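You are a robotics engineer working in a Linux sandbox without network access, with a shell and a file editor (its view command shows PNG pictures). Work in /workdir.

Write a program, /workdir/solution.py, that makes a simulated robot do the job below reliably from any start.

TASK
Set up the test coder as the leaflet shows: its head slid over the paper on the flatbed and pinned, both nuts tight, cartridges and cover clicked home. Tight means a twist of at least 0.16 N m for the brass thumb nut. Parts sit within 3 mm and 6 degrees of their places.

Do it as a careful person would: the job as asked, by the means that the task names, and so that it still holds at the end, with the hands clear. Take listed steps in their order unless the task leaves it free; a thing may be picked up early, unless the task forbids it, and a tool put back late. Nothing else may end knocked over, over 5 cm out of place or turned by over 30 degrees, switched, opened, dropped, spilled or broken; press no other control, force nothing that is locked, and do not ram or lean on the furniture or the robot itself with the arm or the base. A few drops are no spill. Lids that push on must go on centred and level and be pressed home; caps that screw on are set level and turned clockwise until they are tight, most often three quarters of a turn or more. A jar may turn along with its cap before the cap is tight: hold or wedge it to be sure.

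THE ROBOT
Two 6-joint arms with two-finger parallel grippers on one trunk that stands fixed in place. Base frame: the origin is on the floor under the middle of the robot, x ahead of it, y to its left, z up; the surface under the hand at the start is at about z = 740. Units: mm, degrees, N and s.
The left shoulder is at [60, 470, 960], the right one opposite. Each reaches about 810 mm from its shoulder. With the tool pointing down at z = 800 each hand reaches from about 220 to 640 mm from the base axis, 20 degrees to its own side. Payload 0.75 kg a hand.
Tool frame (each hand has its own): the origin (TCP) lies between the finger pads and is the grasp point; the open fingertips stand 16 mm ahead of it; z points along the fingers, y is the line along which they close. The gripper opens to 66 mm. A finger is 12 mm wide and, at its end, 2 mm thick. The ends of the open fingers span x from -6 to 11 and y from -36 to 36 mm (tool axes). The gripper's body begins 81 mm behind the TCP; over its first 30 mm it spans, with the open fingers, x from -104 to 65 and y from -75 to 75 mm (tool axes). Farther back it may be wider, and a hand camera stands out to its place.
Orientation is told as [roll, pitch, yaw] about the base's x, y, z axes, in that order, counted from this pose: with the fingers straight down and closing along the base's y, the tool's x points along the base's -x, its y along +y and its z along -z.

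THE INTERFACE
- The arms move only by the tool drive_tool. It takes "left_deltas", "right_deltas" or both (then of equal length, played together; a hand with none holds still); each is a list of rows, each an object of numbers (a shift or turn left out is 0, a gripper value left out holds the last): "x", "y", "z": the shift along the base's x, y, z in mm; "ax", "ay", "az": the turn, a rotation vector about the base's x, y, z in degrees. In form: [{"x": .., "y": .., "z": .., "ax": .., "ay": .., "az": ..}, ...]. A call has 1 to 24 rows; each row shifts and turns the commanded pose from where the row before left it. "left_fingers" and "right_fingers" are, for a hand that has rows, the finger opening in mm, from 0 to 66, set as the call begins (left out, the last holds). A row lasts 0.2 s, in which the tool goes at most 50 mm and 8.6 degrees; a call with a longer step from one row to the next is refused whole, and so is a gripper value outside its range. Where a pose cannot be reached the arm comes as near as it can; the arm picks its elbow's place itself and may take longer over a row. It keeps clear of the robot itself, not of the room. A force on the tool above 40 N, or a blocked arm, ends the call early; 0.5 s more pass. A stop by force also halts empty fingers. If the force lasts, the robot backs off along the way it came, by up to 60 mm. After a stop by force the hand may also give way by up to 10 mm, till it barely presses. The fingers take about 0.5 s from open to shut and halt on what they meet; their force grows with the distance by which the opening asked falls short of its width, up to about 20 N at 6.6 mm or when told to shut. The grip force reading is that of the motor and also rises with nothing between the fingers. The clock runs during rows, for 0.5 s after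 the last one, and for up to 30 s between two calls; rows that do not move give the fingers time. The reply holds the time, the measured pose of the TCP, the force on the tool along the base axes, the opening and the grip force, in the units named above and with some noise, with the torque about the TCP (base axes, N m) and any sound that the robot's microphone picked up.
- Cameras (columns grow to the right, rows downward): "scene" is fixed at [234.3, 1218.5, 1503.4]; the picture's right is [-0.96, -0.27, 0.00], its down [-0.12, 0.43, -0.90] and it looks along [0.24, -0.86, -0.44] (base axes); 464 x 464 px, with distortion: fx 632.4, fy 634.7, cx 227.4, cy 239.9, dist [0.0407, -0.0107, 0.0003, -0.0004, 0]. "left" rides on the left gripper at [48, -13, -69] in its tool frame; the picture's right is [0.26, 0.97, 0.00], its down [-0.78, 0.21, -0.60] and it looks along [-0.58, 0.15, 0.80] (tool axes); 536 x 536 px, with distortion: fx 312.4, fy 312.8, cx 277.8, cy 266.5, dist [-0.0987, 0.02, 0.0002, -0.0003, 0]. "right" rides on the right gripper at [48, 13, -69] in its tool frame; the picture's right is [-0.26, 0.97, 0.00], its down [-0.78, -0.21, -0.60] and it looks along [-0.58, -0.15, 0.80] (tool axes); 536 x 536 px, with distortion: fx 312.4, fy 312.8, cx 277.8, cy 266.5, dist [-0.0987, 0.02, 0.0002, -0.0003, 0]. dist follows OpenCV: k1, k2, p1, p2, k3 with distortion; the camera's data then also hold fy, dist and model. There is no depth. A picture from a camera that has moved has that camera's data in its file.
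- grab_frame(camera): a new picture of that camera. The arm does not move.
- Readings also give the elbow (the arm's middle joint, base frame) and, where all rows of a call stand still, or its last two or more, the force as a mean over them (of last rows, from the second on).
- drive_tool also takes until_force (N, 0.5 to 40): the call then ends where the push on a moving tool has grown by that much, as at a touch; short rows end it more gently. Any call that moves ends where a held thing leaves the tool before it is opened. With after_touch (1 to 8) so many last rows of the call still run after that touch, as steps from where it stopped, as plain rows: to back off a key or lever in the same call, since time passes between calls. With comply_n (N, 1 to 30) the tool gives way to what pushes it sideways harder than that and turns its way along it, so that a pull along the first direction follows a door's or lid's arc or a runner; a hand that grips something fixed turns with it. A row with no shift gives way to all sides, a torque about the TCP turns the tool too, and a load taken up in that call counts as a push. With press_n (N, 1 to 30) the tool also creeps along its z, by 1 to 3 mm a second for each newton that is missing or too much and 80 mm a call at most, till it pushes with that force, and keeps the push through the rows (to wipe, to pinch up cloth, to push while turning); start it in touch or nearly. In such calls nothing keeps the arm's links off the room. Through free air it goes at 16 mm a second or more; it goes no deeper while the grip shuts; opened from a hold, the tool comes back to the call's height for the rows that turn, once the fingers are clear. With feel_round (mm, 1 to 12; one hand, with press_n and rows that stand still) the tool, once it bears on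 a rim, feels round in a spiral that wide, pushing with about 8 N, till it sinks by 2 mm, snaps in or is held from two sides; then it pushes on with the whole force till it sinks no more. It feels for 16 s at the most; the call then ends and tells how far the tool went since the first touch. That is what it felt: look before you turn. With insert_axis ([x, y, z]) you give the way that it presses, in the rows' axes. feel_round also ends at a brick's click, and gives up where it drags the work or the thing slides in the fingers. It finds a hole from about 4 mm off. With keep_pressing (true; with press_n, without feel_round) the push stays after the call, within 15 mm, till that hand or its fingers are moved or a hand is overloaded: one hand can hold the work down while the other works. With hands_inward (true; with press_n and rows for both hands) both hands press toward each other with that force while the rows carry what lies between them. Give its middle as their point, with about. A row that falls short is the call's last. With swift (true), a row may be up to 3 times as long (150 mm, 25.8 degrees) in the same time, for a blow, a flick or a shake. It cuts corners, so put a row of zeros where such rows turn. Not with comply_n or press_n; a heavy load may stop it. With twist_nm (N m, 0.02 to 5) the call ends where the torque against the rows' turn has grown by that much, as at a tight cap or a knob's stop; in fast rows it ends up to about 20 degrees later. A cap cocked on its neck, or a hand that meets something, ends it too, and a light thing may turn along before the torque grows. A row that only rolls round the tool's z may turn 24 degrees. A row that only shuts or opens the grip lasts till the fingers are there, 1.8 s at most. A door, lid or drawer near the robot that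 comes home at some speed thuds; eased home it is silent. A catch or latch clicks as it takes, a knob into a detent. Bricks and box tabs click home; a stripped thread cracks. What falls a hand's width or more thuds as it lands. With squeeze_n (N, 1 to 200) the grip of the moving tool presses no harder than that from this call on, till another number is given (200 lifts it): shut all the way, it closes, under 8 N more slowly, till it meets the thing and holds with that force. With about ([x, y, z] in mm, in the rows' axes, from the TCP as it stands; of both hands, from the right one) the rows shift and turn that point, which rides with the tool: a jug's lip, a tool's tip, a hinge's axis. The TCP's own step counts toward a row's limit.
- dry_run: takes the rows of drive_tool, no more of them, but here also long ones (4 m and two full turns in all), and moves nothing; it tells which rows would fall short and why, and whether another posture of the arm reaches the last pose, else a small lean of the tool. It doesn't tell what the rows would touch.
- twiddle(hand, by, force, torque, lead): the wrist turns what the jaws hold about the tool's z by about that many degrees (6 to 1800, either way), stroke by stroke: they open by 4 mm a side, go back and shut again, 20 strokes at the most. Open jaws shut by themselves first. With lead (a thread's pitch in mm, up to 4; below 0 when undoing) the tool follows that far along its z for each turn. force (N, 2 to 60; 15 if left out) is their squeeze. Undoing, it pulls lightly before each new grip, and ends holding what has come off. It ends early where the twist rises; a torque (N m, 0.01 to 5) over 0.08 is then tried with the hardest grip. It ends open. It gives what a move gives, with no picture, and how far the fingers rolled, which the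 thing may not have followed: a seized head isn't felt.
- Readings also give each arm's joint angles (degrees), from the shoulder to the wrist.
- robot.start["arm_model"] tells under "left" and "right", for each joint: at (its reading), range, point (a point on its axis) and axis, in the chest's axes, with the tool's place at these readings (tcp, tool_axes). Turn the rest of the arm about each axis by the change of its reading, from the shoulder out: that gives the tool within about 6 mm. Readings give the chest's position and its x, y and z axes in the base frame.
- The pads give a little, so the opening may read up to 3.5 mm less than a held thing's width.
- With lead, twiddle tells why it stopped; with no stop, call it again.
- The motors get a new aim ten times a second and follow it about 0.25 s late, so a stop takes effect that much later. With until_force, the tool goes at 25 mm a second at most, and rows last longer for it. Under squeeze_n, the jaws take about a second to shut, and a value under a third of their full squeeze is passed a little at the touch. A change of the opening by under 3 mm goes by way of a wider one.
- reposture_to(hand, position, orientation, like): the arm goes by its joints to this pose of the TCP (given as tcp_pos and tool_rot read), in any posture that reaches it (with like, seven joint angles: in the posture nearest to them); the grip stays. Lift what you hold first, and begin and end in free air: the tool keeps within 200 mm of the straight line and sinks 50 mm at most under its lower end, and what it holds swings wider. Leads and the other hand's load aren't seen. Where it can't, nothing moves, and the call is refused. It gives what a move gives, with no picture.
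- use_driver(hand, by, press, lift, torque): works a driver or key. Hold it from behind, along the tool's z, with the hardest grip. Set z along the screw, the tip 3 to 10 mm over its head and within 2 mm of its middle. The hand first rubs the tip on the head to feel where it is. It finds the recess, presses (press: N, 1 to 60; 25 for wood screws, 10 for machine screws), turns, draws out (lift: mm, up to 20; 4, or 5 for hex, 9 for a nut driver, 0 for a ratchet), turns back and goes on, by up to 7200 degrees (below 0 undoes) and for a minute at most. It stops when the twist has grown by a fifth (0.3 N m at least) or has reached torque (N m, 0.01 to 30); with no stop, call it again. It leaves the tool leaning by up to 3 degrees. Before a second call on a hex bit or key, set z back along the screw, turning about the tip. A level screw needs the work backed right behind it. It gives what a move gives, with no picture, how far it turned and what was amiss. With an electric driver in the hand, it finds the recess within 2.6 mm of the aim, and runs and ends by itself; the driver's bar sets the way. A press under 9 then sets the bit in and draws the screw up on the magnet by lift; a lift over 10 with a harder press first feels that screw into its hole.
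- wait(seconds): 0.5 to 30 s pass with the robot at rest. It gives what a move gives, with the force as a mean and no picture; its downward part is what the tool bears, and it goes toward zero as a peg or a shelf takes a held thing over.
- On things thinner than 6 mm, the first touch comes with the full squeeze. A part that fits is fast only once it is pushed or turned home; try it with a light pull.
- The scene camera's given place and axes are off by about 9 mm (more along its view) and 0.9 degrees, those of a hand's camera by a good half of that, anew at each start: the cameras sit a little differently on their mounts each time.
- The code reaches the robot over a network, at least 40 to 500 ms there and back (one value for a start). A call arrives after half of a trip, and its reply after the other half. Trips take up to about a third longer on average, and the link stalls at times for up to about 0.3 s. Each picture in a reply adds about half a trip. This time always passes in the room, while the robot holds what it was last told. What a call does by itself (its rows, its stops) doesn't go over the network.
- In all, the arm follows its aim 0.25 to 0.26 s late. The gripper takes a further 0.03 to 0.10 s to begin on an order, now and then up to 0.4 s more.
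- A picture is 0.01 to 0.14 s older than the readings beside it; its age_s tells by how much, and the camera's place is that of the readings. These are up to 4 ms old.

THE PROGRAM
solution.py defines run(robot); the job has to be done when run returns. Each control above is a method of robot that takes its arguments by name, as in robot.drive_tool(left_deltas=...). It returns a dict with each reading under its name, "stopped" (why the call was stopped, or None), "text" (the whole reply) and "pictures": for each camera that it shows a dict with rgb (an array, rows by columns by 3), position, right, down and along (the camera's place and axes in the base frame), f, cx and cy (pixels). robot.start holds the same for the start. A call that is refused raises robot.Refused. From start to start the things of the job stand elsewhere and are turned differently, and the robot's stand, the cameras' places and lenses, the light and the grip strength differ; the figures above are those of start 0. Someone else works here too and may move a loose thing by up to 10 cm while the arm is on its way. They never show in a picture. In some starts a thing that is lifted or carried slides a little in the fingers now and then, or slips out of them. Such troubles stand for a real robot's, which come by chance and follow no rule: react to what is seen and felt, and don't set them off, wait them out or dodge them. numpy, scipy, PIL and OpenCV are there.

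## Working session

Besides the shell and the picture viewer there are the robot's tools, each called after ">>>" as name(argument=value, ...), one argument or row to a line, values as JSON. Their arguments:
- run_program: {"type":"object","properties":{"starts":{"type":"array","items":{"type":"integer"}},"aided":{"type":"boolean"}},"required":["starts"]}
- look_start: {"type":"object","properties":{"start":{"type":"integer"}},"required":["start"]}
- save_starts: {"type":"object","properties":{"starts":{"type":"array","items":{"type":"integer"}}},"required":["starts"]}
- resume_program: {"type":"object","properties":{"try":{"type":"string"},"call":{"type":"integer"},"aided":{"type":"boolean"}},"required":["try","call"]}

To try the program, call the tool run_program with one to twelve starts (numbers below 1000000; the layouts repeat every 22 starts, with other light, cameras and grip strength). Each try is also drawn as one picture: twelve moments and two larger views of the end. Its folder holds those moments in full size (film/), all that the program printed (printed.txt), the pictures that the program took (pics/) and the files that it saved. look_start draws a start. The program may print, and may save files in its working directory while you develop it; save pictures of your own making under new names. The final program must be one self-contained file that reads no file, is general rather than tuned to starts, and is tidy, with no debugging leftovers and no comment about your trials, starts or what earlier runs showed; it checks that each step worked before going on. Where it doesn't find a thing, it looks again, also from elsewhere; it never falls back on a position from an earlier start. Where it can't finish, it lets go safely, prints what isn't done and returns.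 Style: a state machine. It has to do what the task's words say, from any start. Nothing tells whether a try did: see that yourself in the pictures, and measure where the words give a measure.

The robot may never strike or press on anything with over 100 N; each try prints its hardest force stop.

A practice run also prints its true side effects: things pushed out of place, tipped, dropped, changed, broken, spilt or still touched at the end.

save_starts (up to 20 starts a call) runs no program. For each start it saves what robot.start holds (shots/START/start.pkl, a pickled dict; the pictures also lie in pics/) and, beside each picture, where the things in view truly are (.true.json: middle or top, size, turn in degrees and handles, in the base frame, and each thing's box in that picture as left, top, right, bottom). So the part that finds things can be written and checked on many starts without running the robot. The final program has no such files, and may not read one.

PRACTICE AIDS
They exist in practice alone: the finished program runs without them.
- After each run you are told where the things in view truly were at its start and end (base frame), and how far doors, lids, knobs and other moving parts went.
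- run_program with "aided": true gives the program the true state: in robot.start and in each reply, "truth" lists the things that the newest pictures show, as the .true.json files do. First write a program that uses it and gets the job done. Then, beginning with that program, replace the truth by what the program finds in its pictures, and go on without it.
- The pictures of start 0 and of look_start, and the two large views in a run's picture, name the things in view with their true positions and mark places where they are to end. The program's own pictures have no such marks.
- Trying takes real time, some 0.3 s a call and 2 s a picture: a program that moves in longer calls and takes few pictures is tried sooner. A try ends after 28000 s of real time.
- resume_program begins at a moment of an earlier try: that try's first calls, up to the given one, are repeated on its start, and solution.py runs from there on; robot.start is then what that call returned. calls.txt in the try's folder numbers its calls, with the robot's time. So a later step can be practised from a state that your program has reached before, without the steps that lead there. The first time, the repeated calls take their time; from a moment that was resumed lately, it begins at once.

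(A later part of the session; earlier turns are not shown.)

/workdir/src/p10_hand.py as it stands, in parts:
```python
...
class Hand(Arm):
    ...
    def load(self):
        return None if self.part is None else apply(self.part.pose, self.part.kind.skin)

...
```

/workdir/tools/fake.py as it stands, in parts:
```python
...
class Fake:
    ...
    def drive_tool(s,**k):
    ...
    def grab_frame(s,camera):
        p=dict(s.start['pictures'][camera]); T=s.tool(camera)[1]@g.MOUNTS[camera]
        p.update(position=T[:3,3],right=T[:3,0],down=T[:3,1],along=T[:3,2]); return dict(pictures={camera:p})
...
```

```bash
cd /workdir; sed -n 284,300p runs/020_start14/calls.txt | cut -c1-200; echo; sed -n 220,228p runs/020_start2/calls.txt | cut -c1-200; grep -n "NUT\b" -A6 src/p7_parts.py | head -40; cat > /tmp/a.py <<'E'
import pickle
log,_,_=pickle.load(open('/workdir/runs/020_start14/log.pkl','rb'))
for c in (288,289,297):
    print(c,log[c][0],{k:(v if not isinstance(v,list) else (len(v),v[-1])) for k,v in log[c][1].items()}); print(log[c][2]['text'][:900])
E
cd /workdir; PYTHONPATH=/workdir python3 /tmp/a.py 2>&1 | cut -c1-260
```

```text
284 532.3 s drive_tool
285 534.5 s drive_tool
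286 534.5 s grab_frame
287 536.5 s drive_tool
288 538.0 s drive_tool
289 543.8 s drive_tool
290 543.9 s grab_frame
291 545.1 s drive_tool
292 546.8 s drive_tool
293 549.0 s drive_tool
294 549.0 s grab_frame
295 550.9 s drive_tool
296 552.3 s drive_tool
297 556.9 s drive_tool
298 557.0 s grab_frame
299 558.5 s drive_tool
300 560.5 s drive_tool

220 463.8 s drive_tool
221 465.4 s drive_tool
222 466.8 s drive_tool
223 468.4 s drive_tool
224 469.9 s drive_tool
225 472.3 s drive_tool
226 472.6 s grab_frame
227 473.8 s drive_tool
228 475.7 s drive_tool
114:GUIDE, NUT, ROLLER, PIN, EYE, COVER = guide_kind(), nut_kind(), roller_kind(), pin_kind(), eye_kind(), cover_kind()
115-BLACK, BLUE, RED = cartridge_kind("black", "dark"), cartridge_kind("blue", "blue"), cartridge_kind("red", "red")
116:STOCK = {GUIDE: 2, NUT: 2, ROLLER: 1, PIN: 1, BLACK: 1, BLUE: 1, RED: 1, COVER: 1, EYE: 1}
117-
118-
119-class Part:
120-    """A part that has been found. While a hand holds it, `pose` is in that hand's tool frame."""
121-
122-    def __init__(self, kind, T):
--
127:        self.needs_turning = kind is NUT
128-
129-    @property
130-    def shape(self):
131-        return self.kind.shape.at(self.pose)
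132-
133-    @property
--
150:         *(Seat(NUT, (STUD_X, y, BED + 16), STUD_TOP - BED - 16, side) for y, side in SIDES),
151-         Seat(ROLLER, (FORK_X, 0, BED), FORK_END_TOP - BED - 7),
152-         Seat(PIN, (RAIL_X, 0, CARRIAGE_TOP - 28), 28),
153-         *(Seat(kind, (HOLDER_X, y, BAY_FLOOR), HOLDER_TOP - BAY_FLOOR)
154-           for kind, y in ((BLACK, BAY_PITCH), (BLUE, 0), (RED, -BAY_PITCH))),
155-         Seat(COVER, (HOLDER_X, 0, HOLDER_TOP), BAY_FLOOR + 60 - HOLDER_TOP),
156-         Seat(EYE, (HOLDER_X, RING_Y, RING_TOP - 22), 22))
288 drive_tool {'right_deltas': (4, {'x': 0.0, 'y': 0.0, 'z': 0.0, 'ax': 0.0, 'ay': 0.0, 'az': 0.0})}
time_s: 538.0
left_tcp_pos: [334.8, 470.9, 1096.9]
left_tool_rot: [-0.2, -0.7, 0.2]
left_contact_force: [-0.2, 0.1, 0.6]
left_moment: [0.0, -0.02, 0.0]
left_gripper_width: 23.9
left_grip_force: 0.1
left_joint angles: [-0.3, -16.0, 0.0, 100.0, 0.2, 95.5, -0.1]
left_elbow: [35.5, 470.4, 1265.1]
right_tcp_pos: [342.0, -153.1, 803.0]
right_tool_rot: [-2.5, 1.6, -163.8]
right_contact_force: [-2.9, -4.6, 2.4]
right_moment: [-0.06, 0.15, -0.03]
right_gripper_width: 41.9
right_grip_force: 0.2
right_joint angles: [47.7, 27.0, 0.0, 104.2, 1.8, 46.1, -149.8]
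right_elbow: [190.4, -329.3, 1199.2]
right joints allow a turn about the tool's z of: [320.0, -20.0]
chest position: [-0.0, 0.0, 960.0]
chest axes: [[1.0, 0.0, 0.0], [0.0, 1.0, 0.0], [0.0, 0.0, 1.0]]
289 drive_tool {'right_deltas': (23, {'x': 0.0, 'y': 0.0, 'z': 0.0, 'ax': 0.2705, 'ay': 0.5768, 'az': -8.9247}), 'twist_nm': 0.23, 'right_fingers': 0.0}
time_s: 543.8
left_tcp_pos: [334.8, 470.9, 1096.9]
left_tool_rot: [-0.2, -0.7, 0.2]
left_contact_force: [-0.5, 0.5, -0.7]
left_moment: [0.0, -0.02, 0.0]
left_gripper_width: 23.9
left_grip_force: 0.1
left_joint angles: [-0.3, -16.0, 0.0, 100.0, 0.2, 95.5, -0.1]
left_elbow: [35.5, 470.4, 1265.1]
right_tcp_pos: [341.8, -153.5, 802.6]
right_tool_rot: [1.8, -1.9, 28.9]
right_contact_force: [0.9, -0.1, 1.3]
right_moment: [0.13, -0.03, -0.06]
right_gripper_width: 24.3
right_grip_force: 22.3
right_joint angles: [47.8, 27.2, 0.0, 104.1, 1.5, 46.4, 17.8]
right_elbow: [188.0, -326.6, 1199.4]
right joints allow a turn about the tool's z of: [150.0, -190.0]
chest position: [-0.0, 0.0, 960.0]
chest axes: [[1.0, 0.0, 0.0], [0.0, 1.0, 0.0], [0.0, 0.0, 1.0]]
stopped in row 23 (right hand): the torque grew by the amount asked; the commanded pose is now the measured one
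297 drive_tool {'right_deltas': (23, {'x': 0.0, 'y': 0.0, 'z': 0.0, 'ax': 0.2401, 'ay': 0.5731, 'az': -8.9258}), 'twist_nm': 0.23, 'right_fingers': 0.0}
time_s: 556.9
left_tcp_pos: [334.8, 471.0, 1096.9]
left_tool_rot: [-0.2, -0.7, 0.2]
left_contact_force: [-0.5, -0.2, -1.1]
left_moment: [0.0, 0.02, 0.0]
left_gripper_width: 23.9
left_grip_force: 0.0
left_joint angles: [-0.3, -16.0, 0.0, 100.0, 0.2, 95.5, -0.1]
left_elbow: [35.5, 470.4, 1265.1]
right_tcp_pos: [349.4, -162.7, 803.6]
right_tool_rot: [-2.1, -1.2, 127.8]
right_contact_force: [-1.8, -0.5, -0.3]
right_moment: [-0.2, 0.08, -0.34]
right_gripper_width: 18.3
right_grip_force: 21.6
right_joint angles: [46.3, 26.8, 0.0, 104.4, 1.2, 46.6, -82.3]
right_elbow: [192.3, -332.5, 1200.6]
right joints allow a turn about the tool's z of: [260.0, -90.0]
chest position: [-0.0, 0.0, 960.0]
chest axes: [[1.0, 0.0, 0.0], [0.0, 1.0, 0.0], [0.0, 0.0, 1.0]]
stopped in row 13 (right hand): the torque grew by the amount asked; the commanded pose is now the measured one
```

```bash
cd /workdir; cp solution.py /tmp/solution_020.py; cat > solution.py <<'E'
import numpy as np
from scipy.spatial.transform import Rotation
def run(robot):
    def axis(r):
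        R=Rotation.from_euler('xyz',r['right_tool_rot'],degrees=True).as_matrix()
        return -R[:,2]
    z=dict(x=0.0)
    r=robot.drive_tool(right_deltas=[z]*5,right_fingers=0)
    def step(a,n=1,still=3):
        nonlocal r
        v=axis(r)*a/n
        r=robot.drive_tool(right_deltas=[dict(ax=v[0],ay=v[1],az=v[2])]*n+[z]*still)
    def rep(tag):
        p=robot.grab_frame(camera='right')
        y=[t['yaw'] for t in p.get('truth') or [] if 'nut' in t['name'] and t['centre'][2]>770]
        print(tag,r['right_joint angles'][6],r['right_moment'][2],y,r['right_tcp_pos'],r['right_gripper_width'],r['right_grip_force'])
    rep('start')
    step(146,17); rep('fwd')
    for k in range(20):
        step(2); rep('f')
    for k in range(16):
        step(-1.5); rep('b')
E
```

```text
(no output)
```

>>> resume_program(
  try="020_start14",
  call=288,
  aided=true,
)

```text
start 14: the program ran to its end; ended at 600 s after 76 calls; force stops 0; side effects: none; picture: runs/021_start14/film.png
truly, at the start (base frame, mm): paper guide middle [647.0, -210.0, 748.0], turned 4.0 degrees; paper guide middle [377.0, -408.0, 748.0], turned -66.0 degrees; hold-down roller middle [462.0, -350.0, 760.0], turned -90.0 degrees; lock pin middle [599.0, -88.0, 750.0], turned 64.0 degrees; photo eye middle [275.0, -236.0, 764.0], turned -32.0 degrees; brass thumb nut middle [544.0, -463.0, 748.0], turned -121.0 degrees; brass thumb nut middle [295.0, -321.0, 748.0], turned -102.0 degrees; print cartridge middle [398.0, 169.0, 770.0], turned 123.0 degrees; print cartridge middle [319.0, 367.0, 770.0], turned -61.0 degrees; print cartridge middle [499.0, 179.0, 770.0], turned 26.0 degrees; head cover middle [356.0, 269.0, 765.0], turned -153.0 degrees; coder head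 middle [474.0, 47.0, 807.0], slid to 0.0 (shut 0.0, open 215.0)
truly, at the end (base frame, mm): paper guide middle [361.0, -162.0, 770.0], turned 90.0 degrees; paper guide middle [361.0, -38.0, 770.0], turned 90.0 degrees; hold-down roller middle [462.0, -350.0, 760.0], turned -90.0 degrees; lock pin middle [599.0, -88.0, 750.0], turned 64.0 degrees; photo eye middle [275.0, -236.0, 764.0], turned -32.0 degrees; brass thumb nut middle [345.0, -39.0, 786.0], turned 11.0 degrees; brass thumb nut middle [356.0, -194.0, 770.0], turned -76.0 degrees; print cartridge middle [398.0, 169.0, 770.0], turned 123.0 degrees; print cartridge middle [319.0, 367.0, 770.0], turned -61.0 degrees; print cartridge middle [499.0, 179.0, 770.0], turned 26.0 degrees; head cover middle [356.0, 269.0, 765.0], turned -153.0 degrees; coder head middle [474.0, 47.0, 807.0], slid to 0.0 (shut 0.0, open 215.0)
truly, parts that move: coder head slides from 0 (shut) to 215 (open) mm: 0 at the start, 0 to 0 on the way, 0 at the end
start -119.2 0.0 [11.0] [347.8, -154.6, 830.6] 0.0 17.3
fwd 27.8 -0.04 [11.0] [346.4, -154.2, 831.8] 0.0 17.6
f 30.1 -0.03 [11.0] [346.9, -154.3, 831.9] 0.0 16.9
f 31.7 0.02 [11.0] [347.5, -153.7, 831.7] 0.0 17.4
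f 34.2 -0.06 [11.0] [347.9, -153.9, 831.7] 0.0 17.8
f 36.4 -0.03 [11.0] [347.6, -154.7, 832.2] 0.0 17.0
f 37.5 0.03 [11.0] [348.0, -153.8, 831.8] 0.0 17.7
f 40.4 -0.02 [11.0] [348.5, -154.0, 831.8] 0.0 17.3
f 42.1 -0.06 [11.0] [348.5, -154.4, 831.4] 0.0 17.5
f 43.7 0.04 [11.0] [348.6, -153.9, 831.3] 0.0 17.4
f 46.2 -0.03 [11.0] [349.0, -154.2, 831.2] 0.0 16.9
f 48.0 -0.01 [11.0] [348.1, -153.9, 831.1] 0.0 17.5
f 50.3 -0.04 [11.0] [348.5, -154.1, 831.1] 0.0 17.3
f 52.4 -0.04 [11.0] [348.4, -154.0, 831.1] 0.0 17.4
f 54.1 0.04 [11.0] [348.5, -153.7, 831.0] 0.0 17.2
f 56.5 -0.03 [11.0] [348.2, -154.5, 830.9] 0.0 17.4
f 58.5 -0.04 [11.0] [348.5, -154.1, 830.9] 0.0 16.7
f 60.9 -0.05 [11.0] [348.8, -154.5, 830.9] 0.0 16.7
f 62.4 0.05 [11.0] [349.4, -153.3, 830.8] 0.0 17.3
f 64.6 0.07 [11.0] [349.2, -153.5, 830.7] 0.0 17.4
f 66.5 -0.01 [11.0] [348.9, -153.8, 830.6] 0.0 17.3
f 68.8 -0.08 [11.0] [349.1, -154.3, 830.5] 0.0 16.9
b 67.1 0.06 [11.0] [348.6, -154.0, 830.4] 0.0 16.8
b 65.8 -0.03 [11.0] [349.1, -153.4, 830.5] 0.0 17.2
b 64.1 0.05 [11.0] [348.6, -153.1, 830.4] 0.0 17.5
b 62.7 -0.03 [11.0] [347.7, -154.4, 830.2] 0.0 17.8
b 61.1 -0.01 [11.0] [347.8, -154.3, 830.3] 0.0 17.5
b 59.7 -0.04 [11.0] [347.9, -154.3, 830.3] 0.0 17.4
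b 58.2 0.0 [11.0] [347.9, -154.3, 830.2] 0.0 17.9
b 56.8 -0.02 [11.0] [347.9, -154.3, 830.2] 0.0 17.1
b 55.3 -0.07 [11.0] [348.0, -154.1, 830.1] 0.0 17.4
b 53.9 -0.03 [11.0] [348.2, -153.9, 830.0] 0.0 17.2
b 52.2 0.0 [11.0] [348.3, -153.7, 829.9] 0.0 17.4
b 50.5 0.06 [11.0] [347.5, -153.5, 829.9] 0.0 17.7
b 49.0 -0.05 [11.0] [347.6, -153.6, 829.8] 0.0 17.1
b 47.3 -0.03 [11.0] [347.6, -153.7, 829.8] 0.0 17.3
b 45.8 -0.01 [11.0] [347.6, -153.9, 829.7] 0.0 17.5
b 44.4 -0.04 [11.0] [347.6, -153.9, 829.6] 0.0 16.7
```

```bash
cd /workdir; cp /tmp/solution_020.py solution.py; echo == 17; grep -n -E "TROUBLE|FETCH|REST|FIT |MOVED|askew|found|shut|REPLY" runs/020_start17/say.txt | sed -n '/photo eye/,$p' | head -60 | cut -c1-190
```

```text
== 17
332:[507] FETCH photo eye right cost 4.4 0.0 staged width 24 lean 0 [ 180.7 -232.8   24.4] 
336:[514]   shut 22.0 of 24
341:[517] REST cost 1.5 [-33.3  -5.6  22.9   0.    0.    0. ] lean 0
342:[518]     REPLY ['heard: thud', 'stopped in row 22 (right hand): the held thing left the tool; the commanded pose is now the measured one']
343:[518] TROUBLE the photo eye is not where it was
356:[540] found [('photo eye', array([-55. , -30.2,  35. ]), np.float64(-3.870289256933029e-05))]
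359:[540] FETCH photo eye right cost 17.9 1.9 rough width 24.0 lean 1 [-55.  -30.2  35. ] [  5.3  -0.    1.4 -14.    0.4  42.5   0.   -0.1]
363:[547]   shut 44.2 of 24.0
364:[549] TROUBLE the photo eye did not come between the fingers
368:[551] FETCH photo eye right cost 17.9 1.9 rough width 24.0 lean 4 [-54.3 -30.   35. ] [  4.7   0.4   4.2 -14.3   0.2  43.9  -0.   -0. ]
371:[553] TROUBLE the photo eye is not where it was
383:[573] found [('photo eye', array([-32.5, -40.3,  34.8]), np.float64(0.00011805451830591757))]
386:[573] FETCH photo eye right cost 16.6 0.6 rough width 24.0 lean 0 [-32.5 -40.3  34.8] [ 3.3 -0.2  0.2 -6.2  0.5 42.1  0.2 -0.1]
389:[576] TROUBLE the photo eye is not where it was
401:[596] found [('photo eye', array([-32.5, -40. ,  34.8]), np.float64(0.0001244987465200202))]
404:[596] FETCH photo eye right cost 16.6 0.6 rough width 24.0 lean 1 [-32.5 -40.   34.8] [ 3.1  0.2  0.9 -6.5  0.4 42.8  0.1 -0.1]
407:[599] TROUBLE the photo eye is not where it was
419:[619] found [('photo eye', array([-54.2, -40.3,  34.8]), np.float64(9.01704468838331e-05))]
422:[619] FETCH photo eye right cost 16.5 0.5 rough width 24.0 lean 0 [-54.2 -40.3  34.8] [ 1.4  0.1 -0.1  6.   0.4 44.   0.  -0.1]
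426:[627]   shut 44.0 of 24.0
427:[629] TROUBLE the photo eye did not come between the fingers
431:[631] FETCH photo eye right cost 16.6 0.6 rough width 24.0 lean 0 [-53.6 -39.2  34.9] [ 0.9 -0.2 -0.2  7.1  0.5 42.5 -0.  -0.1]
435:[637]   shut 43.9 of 24.0
436:[639] TROUBLE the photo eye did not come between the fingers
440:[641] FETCH photo eye right cost 16.6 0.6 rough width 24.0 lean 1 [-53.2 -39.2  34.9] [ 0.8  0.1  1.3  6.7  0.2 42.5 -0.  -0. ]
444:[647]   shut 44.0 of 24.0
445:[649] TROUBLE the photo eye did not come between the fingers
449:[651] FETCH photo eye right cost 16.6 0.6 rough width 24.0 lean 2 [-53.1 -39.1  34.9] [ 0.6  0.   2.  -6.6  0.1 44.  -0.1 -0.1]
454:[659]   shut 44.0 of 24.0
455:[661] TROUBLE the photo eye did not come between the fingers
```

```bash
cd /workdir; echo == 18; sed -n '/FETCH roller/,$p' runs/020_start18/say.txt | head -50 | cut -c1-190
```

```text
== 18
[343] FETCH roller right cost 2.2 0.7 direct width 22 lean 23 [  61.5 -250.2   20. ] 
[346]    orient 0.79 116 [ 0.5  0.3 -0.4  0.  -0.   0. ]
[346]    sees roller 0.64 0.74 156 [ 1.1  0.4 -0.2 -0.   0.   0.1]
[349]   pick miss3 [0.5 0.7 1.3]  [-6.4 -3.7  1.8]
[350]   pick miss4 [-2.1 -1.  -1.8] [-1.9 -0.8  0.5]
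[351]   shut 20.7 of 22
[352]    held  0.63 129 [ 1.2  0.  -1.6  0.   0.  -0.1] foot [-0.4  0.  -0.3]
[354]    orient 0.85 74 [-0.1 -0.2  0.1 -0.  -0.   0. ]
[354] STATE carry cpu 84
[354] STATE fit cpu 84
[354] FIT roller cost 2.6 lean 22 q [ 60.9  59.2  50.5  10.   51.2 140.5]
[355]     REPLY ['stopped in row 8 (right hand): the held thing left the tool; the commanded pose is now the measured one']
[355] TROUBLE the roller is not where it was
[355] STATE recover cpu 84
[357] STATE choose cpu 84
[357] STATE search cpu 84
[359]    orient 0.80 265 [ 0.2  0.2  0.   0.  -0.  -0. ]
[361]    orient 0.82 298 [ 0.4  0.3  0.1  0.   0.  -0.1]
[363]    orient 0.89 1195 [-0.2 -0.1  0.3 -0.  -0.  -0. ]
[365]    orient 0.84 1046 [-0.1 -0.1  0.1  0.   0.   0. ]
[367]    orient 0.83 1098 [ 0.  0.  0.  0.  0. -0.]
[369]    orient 0.84 1110 [-0.  -0.2  0.1 -0.  -0.  -0. ]
[372]    orient 0.92 988 [ 0.2  0.1  0.  -0.  -0.   0. ]
[374]    orient 0.88 1072 [ 0.1  0.1  0.2  0.  -0.  -0. ]
[374] found [('roller', array([153.6,  -3.3,  11. ]), np.float64(0.9999999990800373))]
[374] STATE choose cpu 94
[374] STATE fetch cpu 94
[374] TROUBLE there is no way to take the roller
[374] STATE recover cpu 101
[375] STATE choose cpu 101
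[375] STATE fetch cpu 101
[375] TROUBLE there is no way to take the roller
[375] STATE give_up cpu 108
[378] STATE report cpu 108
```

```bash
cd /workdir; for d in runs/020_start*; do echo "== $d"; grep -E "TROUBLE|MOVED|thud|askew|found" $d/say.txt | grep -v "nut is not between" | sed -E 's/stopped in row [0-9]+ \((right|left) hand\): //; s/; the commanded.*//' | head -9 | cut -c1-150; done
```

```text
== runs/020_start0
== runs/020_start13
[45]    held MOVED 0.73 119 [ 0.1  0.2  5.  -0.   0.   0. ] foot [-0.2  0.1  4.3]
[392]    held MOVED 0.82 103 [ 1.6  0.  -0.1  0.  -3.8  0. ] foot [ 0.4  0.2 -0.8]
[421]    askew 0.64 30 [ 0.4  0.   2.1  6.4 -4.9  1.8] flat would be [6.6 0.  2.3]
[423]    askew 0.65 29 [ 0.3  0.1  2.   6.4 -4.5  1.9] flat would be [6.6 0.  2.3]
[482]    held MOVED 0.76 138 [-0.7 -0.   3.6  0.  -0.   0. ] foot [0.1 0.  3.8]
[568] TROUBLE the cover did not come between the fingers
[583] TROUBLE the cover did not come between the fingers
[595] TROUBLE the cover did not come between the fingers
[599] TROUBLE the cover is not where it was
== runs/020_start14
[32] TROUBLE the paper guide is not where it was
[38] found [('paper guide', array([ -81.3, -388.4,    8.2]), np.float64(0.9999999448229816))]
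== runs/020_start15
[134] TROUBLE the right paper guide does not go in
== runs/020_start16
[336]    held MOVED 0.76 93 [-0.7 -0.3  0.5  0.  -0.  -0. ] foot [-0.8 -0.5  1.1]
[413]    held MOVED 0.83 140 [-0.3  0.   3.6  0.  -0.   0. ] foot [ 0.5 -0.1  3.7]
[436]    held MOVED 0.77 139 [ 0.1  0.1  1.1 -0.  -0.1  0. ] foot [0.8 0.1 1.1]
[480]    askew 0.92 118 [-1.1 -0.2 -0.1  0.2  0.  -0.1] flat would be [ 9.1  0.  -0.8]
[482]    askew 0.91 117 [-1.1 -0.2 -0.1  0.1  0.1 -0.2] flat would be [ 9.1  0.  -0.8]
[499]    held MOVED 0.88 167 [-0.2  0.   1.   0.  -0.1 -0. ] foot [-0.5 -0.1  1.5]
== runs/020_start17
[367] found [('lock pin', array([   8.5, -156.2,    9.9]), np.float64(1.821355652707818e-05))]
[452]    held MOVED 0.81 156 [ 0.5 -0.   2.3  0.  -0.1  0. ] foot [1.4 0.  2.1]
[518]     REPLY ['heard: thud', 'the held thing left the tool
[518] TROUBLE the photo eye is not where it was
[540] found [('photo eye', array([-55. , -30.2,  35. ]), np.float64(-3.870289256933029e-05))]
[549] TROUBLE the photo eye did not come between the fingers
[553] TROUBLE the photo eye is not where it was
[573] found [('photo eye', array([-32.5, -40.3,  34.8]), np.float64(0.00011805451830591757))]
[576] TROUBLE the photo eye is not where it was
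== runs/020_start18
[86]    held MOVED 0.57 101 [-0.7 -0.1 -0.1  0.   0.  -0. ] foot [-0.1 -0.   0.1]
[355] TROUBLE the roller is not where it was
[374] found [('roller', array([153.6,  -3.3,  11. ]), np.float64(0.9999999990800373))]
[374] TROUBLE there is no way to take the roller
[375] TROUBLE there is no way to take the roller
== runs/020_start2
[41]    held MOVED 0.62 102 [-0.7  0.1  4.  -0.  -0.   0. ] foot [-1.   0.1  4. ]
[67]    askew 0.73 108 [  4.8  -0.3   1.8 -13.1  -2.2  15.1] flat would be [-13.1   0.   13.6]
[70]    askew 0.79 109 [  4.8  -0.4   1.7 -13.   -1.8  15.2] flat would be [-13.1   0.   13.6]
[409] found [('black cartridge', array([-110.3,  411.8,   30. ]), np.float64(0.9999993662110009))]
[462]    askew 0.59 152 [-1.2  0.3 -1.6 -3.9 -8.4  1.4] flat would be [-14.    0.    3.1]
[465]    askew 0.51 155 [  0.8   0.5  -1.2  -5.  -11.6   0.8] flat would be [-14.    0.    3.1]
[471] TROUBLE the red cartridge is not where it was
[477] found [('red cartridge', array([-102.4, -168.9,   30.1]), np.float64(0.9999996040898443))]
[515]    held MOVED 0.66 171 [-2.3 -0.  -0.8 -0.  -0.   0. ] foot [-1.   0.1 -1.4]
== runs/020_start3
[365]    askew 0.77 70 [-0.  -0.1 -1.8 -0.6 -0.5 14.8] flat would be [-1.3  0.  13.6]
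[368]    askew 0.78 71 [ 0.1 -0.1 -2.1 -0.7 -0.9 14.5] flat would be [-1.3  0.  13.6]
== runs/020_start4
[384] TROUBLE the black cartridge did not come between the fingers
[396] TROUBLE the black cartridge did not come between the fingers
[408] TROUBLE the black cartridge did not come between the fingers
[420] TROUBLE the black cartridge did not come between the fingers
[432] TROUBLE the black cartridge did not come between the fingers
[444] TROUBLE the black cartridge did not come between the fingers
[456] TROUBLE the black cartridge did not come between the fingers
[468] TROUBLE the black cartridge did not come between the fingers
[480] TROUBLE the black cartridge did not come between the fingers
== runs/020_start6
[86] TROUBLE the paper guide is not where it was
[92] found [('paper guide', array([-38.9, -45.2,  30.9]), np.float64(0.9999998093788369))]
[260] found [('thumb nut', array([ -21.6, -428. ,   12.8]), np.float64(-3.522127569604261e-06))]
[263] TROUBLE the thumb nut is not where it was
[269] found [('thumb nut', array([ -22.6, -438.9,    8.7]), np.float64(0.999999986579849))]
[519]    askew 0.95 73 [-2.1 -0.3 -0.6 -1.2 -1.  -9.4] flat would be [-0.9  0.  -8.3]
[522]    askew 0.93 74 [-1.9 -0.4 -1.3 -0.8 -1.8 -8.8] flat would be [-0.9  0.  -8.3]
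[606]    held MOVED 0.47 81 [-0.6 -0.  -0.8 -0.  -0.  -0. ] foot [ 0.1 -0.1  0. ]
== runs/020_start7
[191] TROUBLE the hand does not come round the nut
[360]    askew 0.84 66 [ 2.9  0.  -1.1 -0.5 -5.2 -2.4] flat would be [-0.   0.  -2.6]
[362]    askew 0.83 65 [ 3.  -0.1 -1.2 -0.3 -5.1 -2.3] flat would be [-0.   0.  -2.6]
[447]    held MOVED 0.59 62 [ 0.1  0.   5.   0.   9.7 -0. ] foot [6.6 0.  8.3]
[447] TROUBLE out of the left hand's reach
[457] TROUBLE the red cartridge is not where it was
[464] found [('red cartridge', array([-72.8, 152.3,  52.8]), np.float64(0.9999976423584046))]
[525]    held MOVED 0.64 68 [ 0.8  0.1 -0.2 -0.   0.   0. ] foot [-0.1 -0.  -0.1]
```

```bash
cd /workdir; cat tools/t_truth.py; python3 tools/t_truth.py 020_start18 roller 340 378 2>&1 | head -20 | cut -c1-160; python3 tools/t_truth.py 020_start17 eye 505 600 2>&1 | head -20 | cut -c1-160
```

```text
import sys; sys.path.insert(0,'/workdir/dev')
from data import *
log=pickle.load(open(rundir(sys.argv[1])+'/log.pkl','rb'))[0]; last=None
a,b=(int(x) for x in sys.argv[3:5]) if len(sys.argv)>3 else (0,1e9)
for i,(n,k,r,t) in enumerate(log):
    x=sorted((t['centre'],t.get('yaw'),t.get('tilt')) for t in r.get('truth') or [] if sys.argv[2] in t['name'])
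    if x and x!=last and a<=i<=b: print(i,x); last=x
340 [([512.0, -150.0, 760.0], -90.0, 15)]
351 [([510.0, -151.0, 760.0], -90.0, 19)]
353 [([511.0, -152.0, 801.0], -90.0, 19)]
355 [([511.0, -147.0, 760.0], -90.0, 45)]
505 [([580.0, -233.0, 764.0], -27.0, 0)]
514 [([580.0, -232.0, 764.0], -27.0, 0)]
516 [([580.0, -232.0, 803.0], -27.0, 0)]
517 [([580.0, -232.0, 804.0], -27.0, 0)]
518 [([345.0, -30.0, 774.0], -93.0, 90)]
547 [([347.0, -39.0, 774.0], -90.0, 91)]
548 [([347.0, -39.0, 774.0], -90.0, 90)]
```

```bash
cd /workdir; cat src/p8_plan.py
```

```text
from p7_parts import *  # local
# ---------------------------------------------------------------------------------------------
# The scene, free space and the choice of grasps.
# ---------------------------------------------------------------------------------------------

HOVER, LET_GO = 45.0, 9.0
SPARE_OPENINGS = ((20, 0), (10, 1.0))
FINGER_ROOM, BODY_ROOM, ARM_ROOM, FAR = 1.5, 3.0, 42.0, 30.0


@functools.lru_cache
def hand_points(name):
    """Points over the shut hand in its tool frame, how each moves as it opens, and the room that each needs."""
    sections = np.array(FINGER_SECTIONS)[::-1]
    rows = []
    for z in (16, 11, 5, -2, -10, -19, -28, -38, -48, -58, -68):
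        x0, x1, y0, y1 = (np.interp(z, sections[:, 0], sections[:, k]) for k in range(1, 5))
        ring = [(x, y) for x in np.linspace(x0, x1, 3 if z > -15 else 4) for y in (y0, y1)]
        rows += [(x, side * y, z, 0, side / 2, 0, FINGER_ROOM) for x, y in ring for side in (1, -1)]
    for frame, box in BODY_BOXES + ((MOUNTS[name], CAMERA_BOX),):
        spans = np.reshape(box, (3, 2))
        points = grid(*(np.linspace(a, b, int((b - a) / 22) + 2) for a, b in spans))
        rows += [(*point, 0, 0, 0, BODY_ROOM) for point in apply(frame, points[(points[:, :, None] == spans).any((1, 2))])]
    rows = np.array(rows)
    return rows[:, :3], rows[:, 3:6], rows[:, 6]


class Obstacles:
    """Convex solids on the table."""

    def __init__(self, shapes):
        self.shapes = shapes
        self.solids = [planes for shape in shapes for planes in shape.solids]
        self.boxes = [(c.min(0), c.max(0)) for shape in shapes for c in shape.corners]

    def gaps(self, X, cap=FAR):
        """How far each point lies from the solids and the table, up to the cap."""
        flat = X.reshape(-1, 3)
        gaps = np.minimum(flat[:, 2], cap)
        x, y, z = flat.T.copy()
        low, high = flat.min(0) - cap, flat.max(0) + cap
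        for planes, (a, b) in zip(self.solids, self.boxes):
            if (a < high).all() and (b > low).all():
                near = np.flatnonzero((z < b[2] + cap) & (x > a[0] - cap) & (x < b[0] + cap)
                                      & (y > a[1] - cap) & (y < b[1] + cap))
                gaps[near] = np.minimum(gaps[near], (flat[near] @ planes[:, :3].T + planes[:, 3]).max(1))
        return gaps.reshape(X.shape[:-1])

    def room(self, arm, q, opening, load=None):
        """The least spare room round the arm at each of the joint vectors q."""
        points, spreads, needs = hand_points(arm.name)
        points = points + np.multiply.outer(opening, spreads)
        if load is not None:
            points, needs = np.vstack([points, load]), np.r_[needs, np.zeros(len(load))]
        chain = arm.calibration.chain(q)
        tools = arm.calibration.base @ chain.tool
        hand = self.gaps(points @ np.swapaxes(tools[:, :3, :3], 1, 2) + tools[:, None, :3, 3]) - needs
        forearm = apply(arm.calibration.base, np.linspace(chain.elbow, chain.wrist, 7, axis=1))
        return np.minimum(hand.min(1), self.gaps(forearm, ARM_ROOM + FAR).min(1) - ARM_ROOM)


class Scene:
    """What is known of the table, in the coder's frame."""

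    def __init__(self):
        self.frame, self.head = coder_frame(), coder_head()
        self.head_y = HEAD_PARKED
        self.is_found = False
        self.leaflet = None
        self.table = None
        self.parts = []

    def with_head_at(self, head_y):
        scene = copy.copy(self)
        scene.head_y = head_y
        return scene

    def placed_head(self):
        return self.head.at(pose((0, self.head_y, 0)))

    def coder(self):
        return self.frame + self.placed_head()

    def place_of(self, seat):
        return shifted(seat.pose, self.head_y * seat.is_on_head * EY)

    def standing(self, but=None):
        """The shapes of all things on the table other than the coder."""
        shapes = [part.shape for part in self.parts if part.holder is None and part is not but]
        return shapes + ([] if self.leaflet is None else [LEAFLET.at(self.leaflet)])

    def solids(self, but=None):
        return [planes for shape in self.standing(but) for planes in shape.solids]

    def obstacles(self, but=None):
        return Obstacles([self.coder()] + self.standing(but))

    def lasting_obstacles(self, but=None):
        """The obstacles, with the head all along the way that it has yet to slide."""
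        heads = [self.with_head_at(y).placed_head() for y in np.arange(0, self.head_y - 5, 50)]
        return Obstacles([self.coder()] + heads + self.standing(but))

    def loose(self, kind):
        return [part for part in self.parts if part.kind is kind and part.seat is None]

    def part_in(self, seat):
        return next((part for part in self.parts if part.seat is seat), None)


def within_range(q):
    with np.errstate(invalid="ignore"):
        return ((q > JOINT_LOW) & (q < JOINT_HIGH)).all(-1)


def strain(q):
    """A cost for postures near full stretch, a straight wrist or a joint's end."""
    beyond = np.c_[q[:, 1] - 64, 48 - q[:, 2], 30 - q[:, 4], q[:, 4] - 114, np.abs(q[:, 5]) - 155]
    return np.square(np.maximum(0, beyond) / (4, 14, 10, 8, 12)).sum(1)


def raised(T, height):
    T = T.copy()
    T[..., 2, 3] += height
    return T


def reach_costs(arm, tools):
    """What it costs the arm to stand at each tool pose; infinite where it cannot."""
    q = arm.calibration.joints(tools)
    lean = np.arccos(np.clip(-tools[:, 2, 2], -1, 1)) / RAD
    return np.where(within_range(q) & (lean < 80), (lean / 30) ** 2 + strain(q), np.inf)


def way_costs(arm, obstacles, tools, opening, ways, load=None):
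    """What it costs to come to each tool pose from the end of its way; infinite where it is barred."""
    stops = np.array([tools] * 3)
    stops[..., :3, 3] += np.multiply.outer((0, 0.45, 1), np.broadcast_to(ways, (len(tools), 3)))
    costs = np.maximum(reach_costs(arm, stops[0]), reach_costs(arm, stops[2]))
    q = arm.calibration.joints(stops)
    index = np.flatnonzero(np.isfinite(costs) & (np.ptp(q[:, :, 3:], axis=0).max(1) < 60))
    room = np.full(len(index), FAR)
    for postures in q:
        if len(index):
            room = np.minimum(room, obstacles.room(arm, postures[index], opening, load))
            index, room = index[room > 0], room[room > 0]
    result = np.full(len(tools), np.inf)
    result[index] = costs[index] + 2 * np.exp(-room / 2) + 0.3 * np.exp(-room / 10)
    return result


class Move:
    """A tool pose at which a hand takes or leaves a part, and the way from there to free air."""

    def __init__(self, cost, hand=None, tool=None, way=None, opening=None, grasp=None, place=None):
        self.cost, self.hand, self.tool, self.way = cost, hand, tool, way
        self.opening, self.grasp, self.place = opening, grasp, place


NO_MOVE = Move(np.inf)


def cheapest(moves):
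    return min(moves, key=lambda move: move.cost, default=NO_MOVE)


def pick_moves(hand, obstacles, kind, T, grasps):
    """For each grasp, the best way to take a part that lies at T."""
    best = [NO_MOVE] * len(grasps)
    places = T @ kind.twins
    tools = places @ np.array([grasp.pose for grasp in grasps])[:, None]
    widths = np.array([grasp.width for grasp in grasps])
    usable = (np.abs(tools[..., 2, 1]) < kind.level_grip) & (tools[..., 2, 2] < -0.2)
    for width, (spare, price), upward in itertools.product(set(widths), SPARE_OPENINGS, (False, True)):
        opening, least = min(width + spare, OPEN), price + 0.2 * upward + max(0, width + 12 - OPEN) / 3
        wanting = np.array([move.cost > least + grasp.cost + 1.0 for move, grasp in zip(best, grasps)])
        rows, columns = np.nonzero(usable & (wanting & (widths == width))[:, None])
        if len(rows):
            chosen = tools[rows, columns]
            ways = HOVER * (np.tile(EZ, (len(rows), 1)) if upward else -chosen[:, :3, 2])
            costs = least + way_costs(hand, obstacles, chosen, opening, ways)
            for k in np.flatnonzero(np.isfinite(costs)):
                grasp = grasps[rows[k]]
                if costs[k] + grasp.cost < best[rows[k]].cost:
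                    best[rows[k]] = Move(costs[k] + grasp.cost, hand, chosen[k], ways[k], opening, grasp,
                                         places[columns[k]])
    return best


def rough_move(hand, obstacles, part, seed):
    """The best way to take a part askew, or off the middle of the fingers, so that it comes to them as they shut.

    A trial is a row of: slew and tilt of the closing axis, lean, offset along that axis, how much
    less deep the fingers go, their spare opening, and the slopes of the way out along x and y.
    """
    low, high = np.array([(-36, -28, -75, -21, 0, 6, -1.2, -1.2), (36, 28, 75, 21, 4, 44, 1.2, 1.2)])
    grips = np.array([(*apply(T, point), np.arctan2(*(T[1::-1, :3] @ axis)) / RAD + flip, width, cost)
                      for T in part.pose @ part.kind.twins for point, axis, width, cost in part.kind.grips
                      for flip in (90, -90) if abs(T[2, :3] @ axis) < 0.14])
    if not len(grips):
        return NO_MOVE
    obstacles = Obstacles(obstacles.shapes + [part.shape])

    def poses(grip, trial):
        heading = about(2, grip[:, 3] + trial[:, 0])
        tools = np.tile(np.eye(4), (len(trial), 1, 1))
        tools[:, :3, :3] = heading @ about(0, trial[:, 1]) @ about(1, trial[:, 2]) @ FINGERS_DOWN
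        pinch = grip[:, :3] + trial[:, 3:4] * heading[:, :, 1]
        tools[:, :3, 3] = pinch - (tools[:, :3, :3] @ (PINCH + np.outer(trial[:, 4], EZ))[:, :, None])[:, :, 0]
        ways = HOVER * unit(np.c_[trial[:, 6:], np.ones(len(trial))])
        return tools, ways, np.minimum(grip[:, 4] + trial[:, 5], OPEN), pinch

    def costs(grip, trial, shares):
        tools, ways, openings, _ = poses(grip, trial)
        stops = np.array([tools] * len(shares))
        stops[..., :3, 3] += np.multiply.outer(shares, ways)
        total = np.max([reach_costs(hand, each) for each in stops], 0) / 2
        total[openings < grip[:, 4] + 2 * np.abs(trial[:, 3]) + 4] = np.inf
        index = np.flatnonzero(np.isfinite(total))
        for some in np.array_split(index, len(index) // 500 + 1) if len(index) else ():
            room = np.min([obstacles.room(hand, q, openings[some]) for q in hand.calibration.joints(stops[:, some])], 0)
            total[some] += 4 * np.exp(-np.maximum(room, -1) / 2) + 6 * np.maximum(0, -1 - room)
        rise = trial[:, 3] * np.sin(trial[:, 1] * RAD)
        return total + grip[:, 5] + np.square(np.c_[trial[:, :2], trial[:, 3:5], rise, trial[:, 6:]] / (20, 14, 12, 3.5, 2.5, 1.5, 1.5)).sum(1)

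    chance = np.random.default_rng(seed)
    grip, trial = grips[chance.integers(len(grips), size=60000)], chance.uniform(low, high, (60000, 8))
    trial[:, 6:] = 0
    cost = costs(grip, trial, (0,))
    if not np.isfinite(cost).any():
        return NO_MOVE
    best = np.argsort(cost)[:32]
    grip, trial, shares = grip[best], trial[best], (0, 0.15, 0.35, 0.65, 1)
    for reach, kept in zip(np.geomspace(0.14, 0.01, 24), np.geomspace(32, 3, 24).astype(int)):
        near = trial[:, None] + reach * (high - low) * chance.normal(size=(len(trial), 30, 8)) * (np.arange(30) > 0)[:, None]
        near = np.clip(near, low, high)
        cost = costs(np.repeat(grip, 30, 0), near.reshape(-1, 8), shares).reshape(-1, 30)
        best = np.argsort(cost.min(1))[:kept]
        grip, trial, cost = grip[best], near[best, cost[best].argmin(1)], cost[best].min(1)
    tool, way, opening, pinch = (each[0] for each in poses(grip, trial))
    centred = shifted(part.pose, pinch - grip[0, :3])
    move = Move(cost[0], hand, tool, way, opening, Grasp(inverse(centred) @ tool, grip[0, 4], is_rough=True), part.pose)
    move.trial, move.grip, move.room = trial[0], apply(inverse(part.pose), grip[0, :3]), obstacles.room(hand, hand.calibration.joints(tool[None]), opening)[0]  # dev
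    return move


def place_moves(hand, obstacles, places, grasps, lead):
    """For each grasp, the best way to set a part down at one of the places, from straight above."""
    best = [NO_MOVE] * len(grasps)
    tools = places @ np.array([grasp.pose for grasp in grasps])[:, None]
    widths = np.array([grasp.width for grasp in grasps])
    way = (lead + 15) * EZ
    for width in set(widths):
        rows, columns = np.nonzero((tools[..., 2, 2] < -0.2) & (widths == width)[:, None])
        costs = way_costs(hand, obstacles, tools[rows, columns], width + LET_GO, way) if len(rows) else []
        for k in np.flatnonzero(np.isfinite(costs)):
            if costs[k] < best[rows[k]].cost:
                best[rows[k]] = Move(costs[k], hand, tools[rows[k], columns[k]], way, width + LET_GO, grasps[rows[k]],
                                     places[columns[k]])
    return best


def seat_moves(hand, obstacles, place, seat, grasps):
    """For each grasp, the best way to seat a part; a nut must be held along its axis to be turned."""
    moves = place_moves(hand, obstacles, place @ seat.kind.twins, grasps, seat.lead)
    return [NO_MOVE if seat.kind is NUT and grasp.pose[2, 2] > -0.997 else move for grasp, move in zip(grasps, moves)]


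def head_move(hand, scene, target, grasp):
    """The move that grips the head with this grasp, at what it costs along the way to the target."""
    opening, costs = grasp.width + 12, []
    for head_y in (target, (scene.head_y + target) / 2, scene.head_y):
        tool = shifted(grasp.pose, head_y * EY)
        if reach_costs(hand, tool[None])[0] == np.inf:
            return NO_MOVE
        costs.append(way_costs(hand, scene.with_head_at(head_y).obstacles(), tool[None], opening, HOVER * EZ)[0])
    return Move(np.mean(costs) + grasp.cost, hand, tool, HOVER * EZ, opening, grasp)


def free_spots(scene, obstacles, radius):
    """Places on the table or the flatbed with that much room round them."""
    spots = grid(*(np.arange(low + radius + 25, high - radius - 25, 26) for low, high in scene.table), [0])
    spots[:, 2] = ground(spots)
    ring = np.vstack([np.c_[circle(0, 0, r, 10), np.zeros(10)] for r in (radius / 2, radius)])
    X = spots[:, None] + ring
    spots = spots[((ground(X) == spots[:, 2:]) & ~on_rack(X)).all(1)]
    columns = spots[:, None] + np.vstack([ring + z * EZ for z in (12, 35, 60)])
    return spots[obstacles.gaps(columns, 12).min(1) > 10]


class Relay:
    """Places to set a part down so that it can be taken anew for one of the `onward` ways to seat it.

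    Where no such way can follow, a place counts by how near to upright the part rests there.
    A part in a rough grasp is set down in the `stance` in which it was taken.
    """

    DEAD_END = 20.0

    def __init__(self, scene, obstacles, kind, onward, stance=None):
        self.kind, self.obstacles = kind, obstacles
        self.onward = sorted(onward, key=lambda way: way.cost + way.grasp.cost)[:60]
        spots = free_spots(scene, obstacles, kind.radius)
        from_robot = np.linalg.norm(apply(inverse(onward[0].hand.calibration.base), spots)[:, :2], axis=1)
        self.spots = spots[np.argsort(from_robot)[:160]]
        self.stances = [spin(heading) @ each for each in (kind.stances if stance is None else [stance])
                        for heading in range(0, 360 // (len(kind.twins) if stance is None and abs(each[2, 2]) > 0.9 else 1), 20)]
        then = np.full((len(self.stances), len(self.spots)), self.DEAD_END)
        for way in self.onward:
            then = np.minimum(then, self.reach(way.hand, way.grasp) + way.cost + way.grasp.cost)
        askew = np.array([1 - stance[2, 2] for stance in self.stances])
        self.extra = 2 * askew[:, None] * (kind is not PIN) + (np.abs(self.spots[:, 1]) < 50 + kind.radius)
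        self.then = then

    def turns(self, stance, grasp):
        """The twins of a stance in which the part can be held with this grasp."""
        if grasp.is_rough:
            return stance[None]
        places = stance @ self.kind.twins
        tools = places @ grasp.pose
        return places[(np.abs(tools[:, 2, 1]) < self.kind.level_grip) & (tools[:, 2, 2] < -0.25)]

    def reach(self, hand, grasp, wanted=True):
        """For each stance and spot, what it costs the hand to hold the part there."""
        costs = np.full((len(self.stances), len(self.spots)), np.inf)
        for row, stance, columns in zip(costs, self.stances, np.broadcast_to(wanted, costs.shape)):
            tools = self.turns(stance, grasp) @ grasp.pose
            if len(tools) and columns.any():
                tools = np.repeat(tools[None], columns.sum(), 0)
                tools[..., :3, 3] += self.spots[columns, None]
                row[columns] = reach_costs(hand, tools.reshape(-1, 4, 4)).reshape(columns.sum(), -1).min(1)
        return costs

    def estimate(self, hand, grasp):
        hopeful = self.then + self.extra < self.then.min() + 5
        return min((self.reach(hand, grasp, hopeful) + self.then + self.extra).min(), self.DEAD_END)

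    def best_move(self, hand, grasp):
        costs = self.reach(hand, grasp) + self.then + self.extra
        best, tried = NO_MOVE, 0
        for row, column in zip(*np.unravel_index(np.argsort(costs, axis=None)[:300], costs.shape)):
            if costs[row, column] >= best.cost - 0.7 or tried > (12 if best.cost < self.DEAD_END else 50):
                break
            places = pose(self.spots[column]) @ self.turns(self.stances[row], grasp)
            (move,) = place_moves(hand, self.obstacles, places, [grasp], 15)
            if move.cost < np.inf:
                tried += 1
                then = [self.DEAD_END]
                for taker in (hand, hand.other):
                    ways = [way for way in self.onward if way.hand is taker]
                    if ways:
                        picks = pick_moves(taker, self.obstacles, self.kind, move.place, [way.grasp for way in ways])
                        then += [pick.cost + way.cost for pick, way in zip(picks, ways)]
                move.cost += min(then) + self.extra[row, column]
                best = cheapest([best, move])
        return best
```

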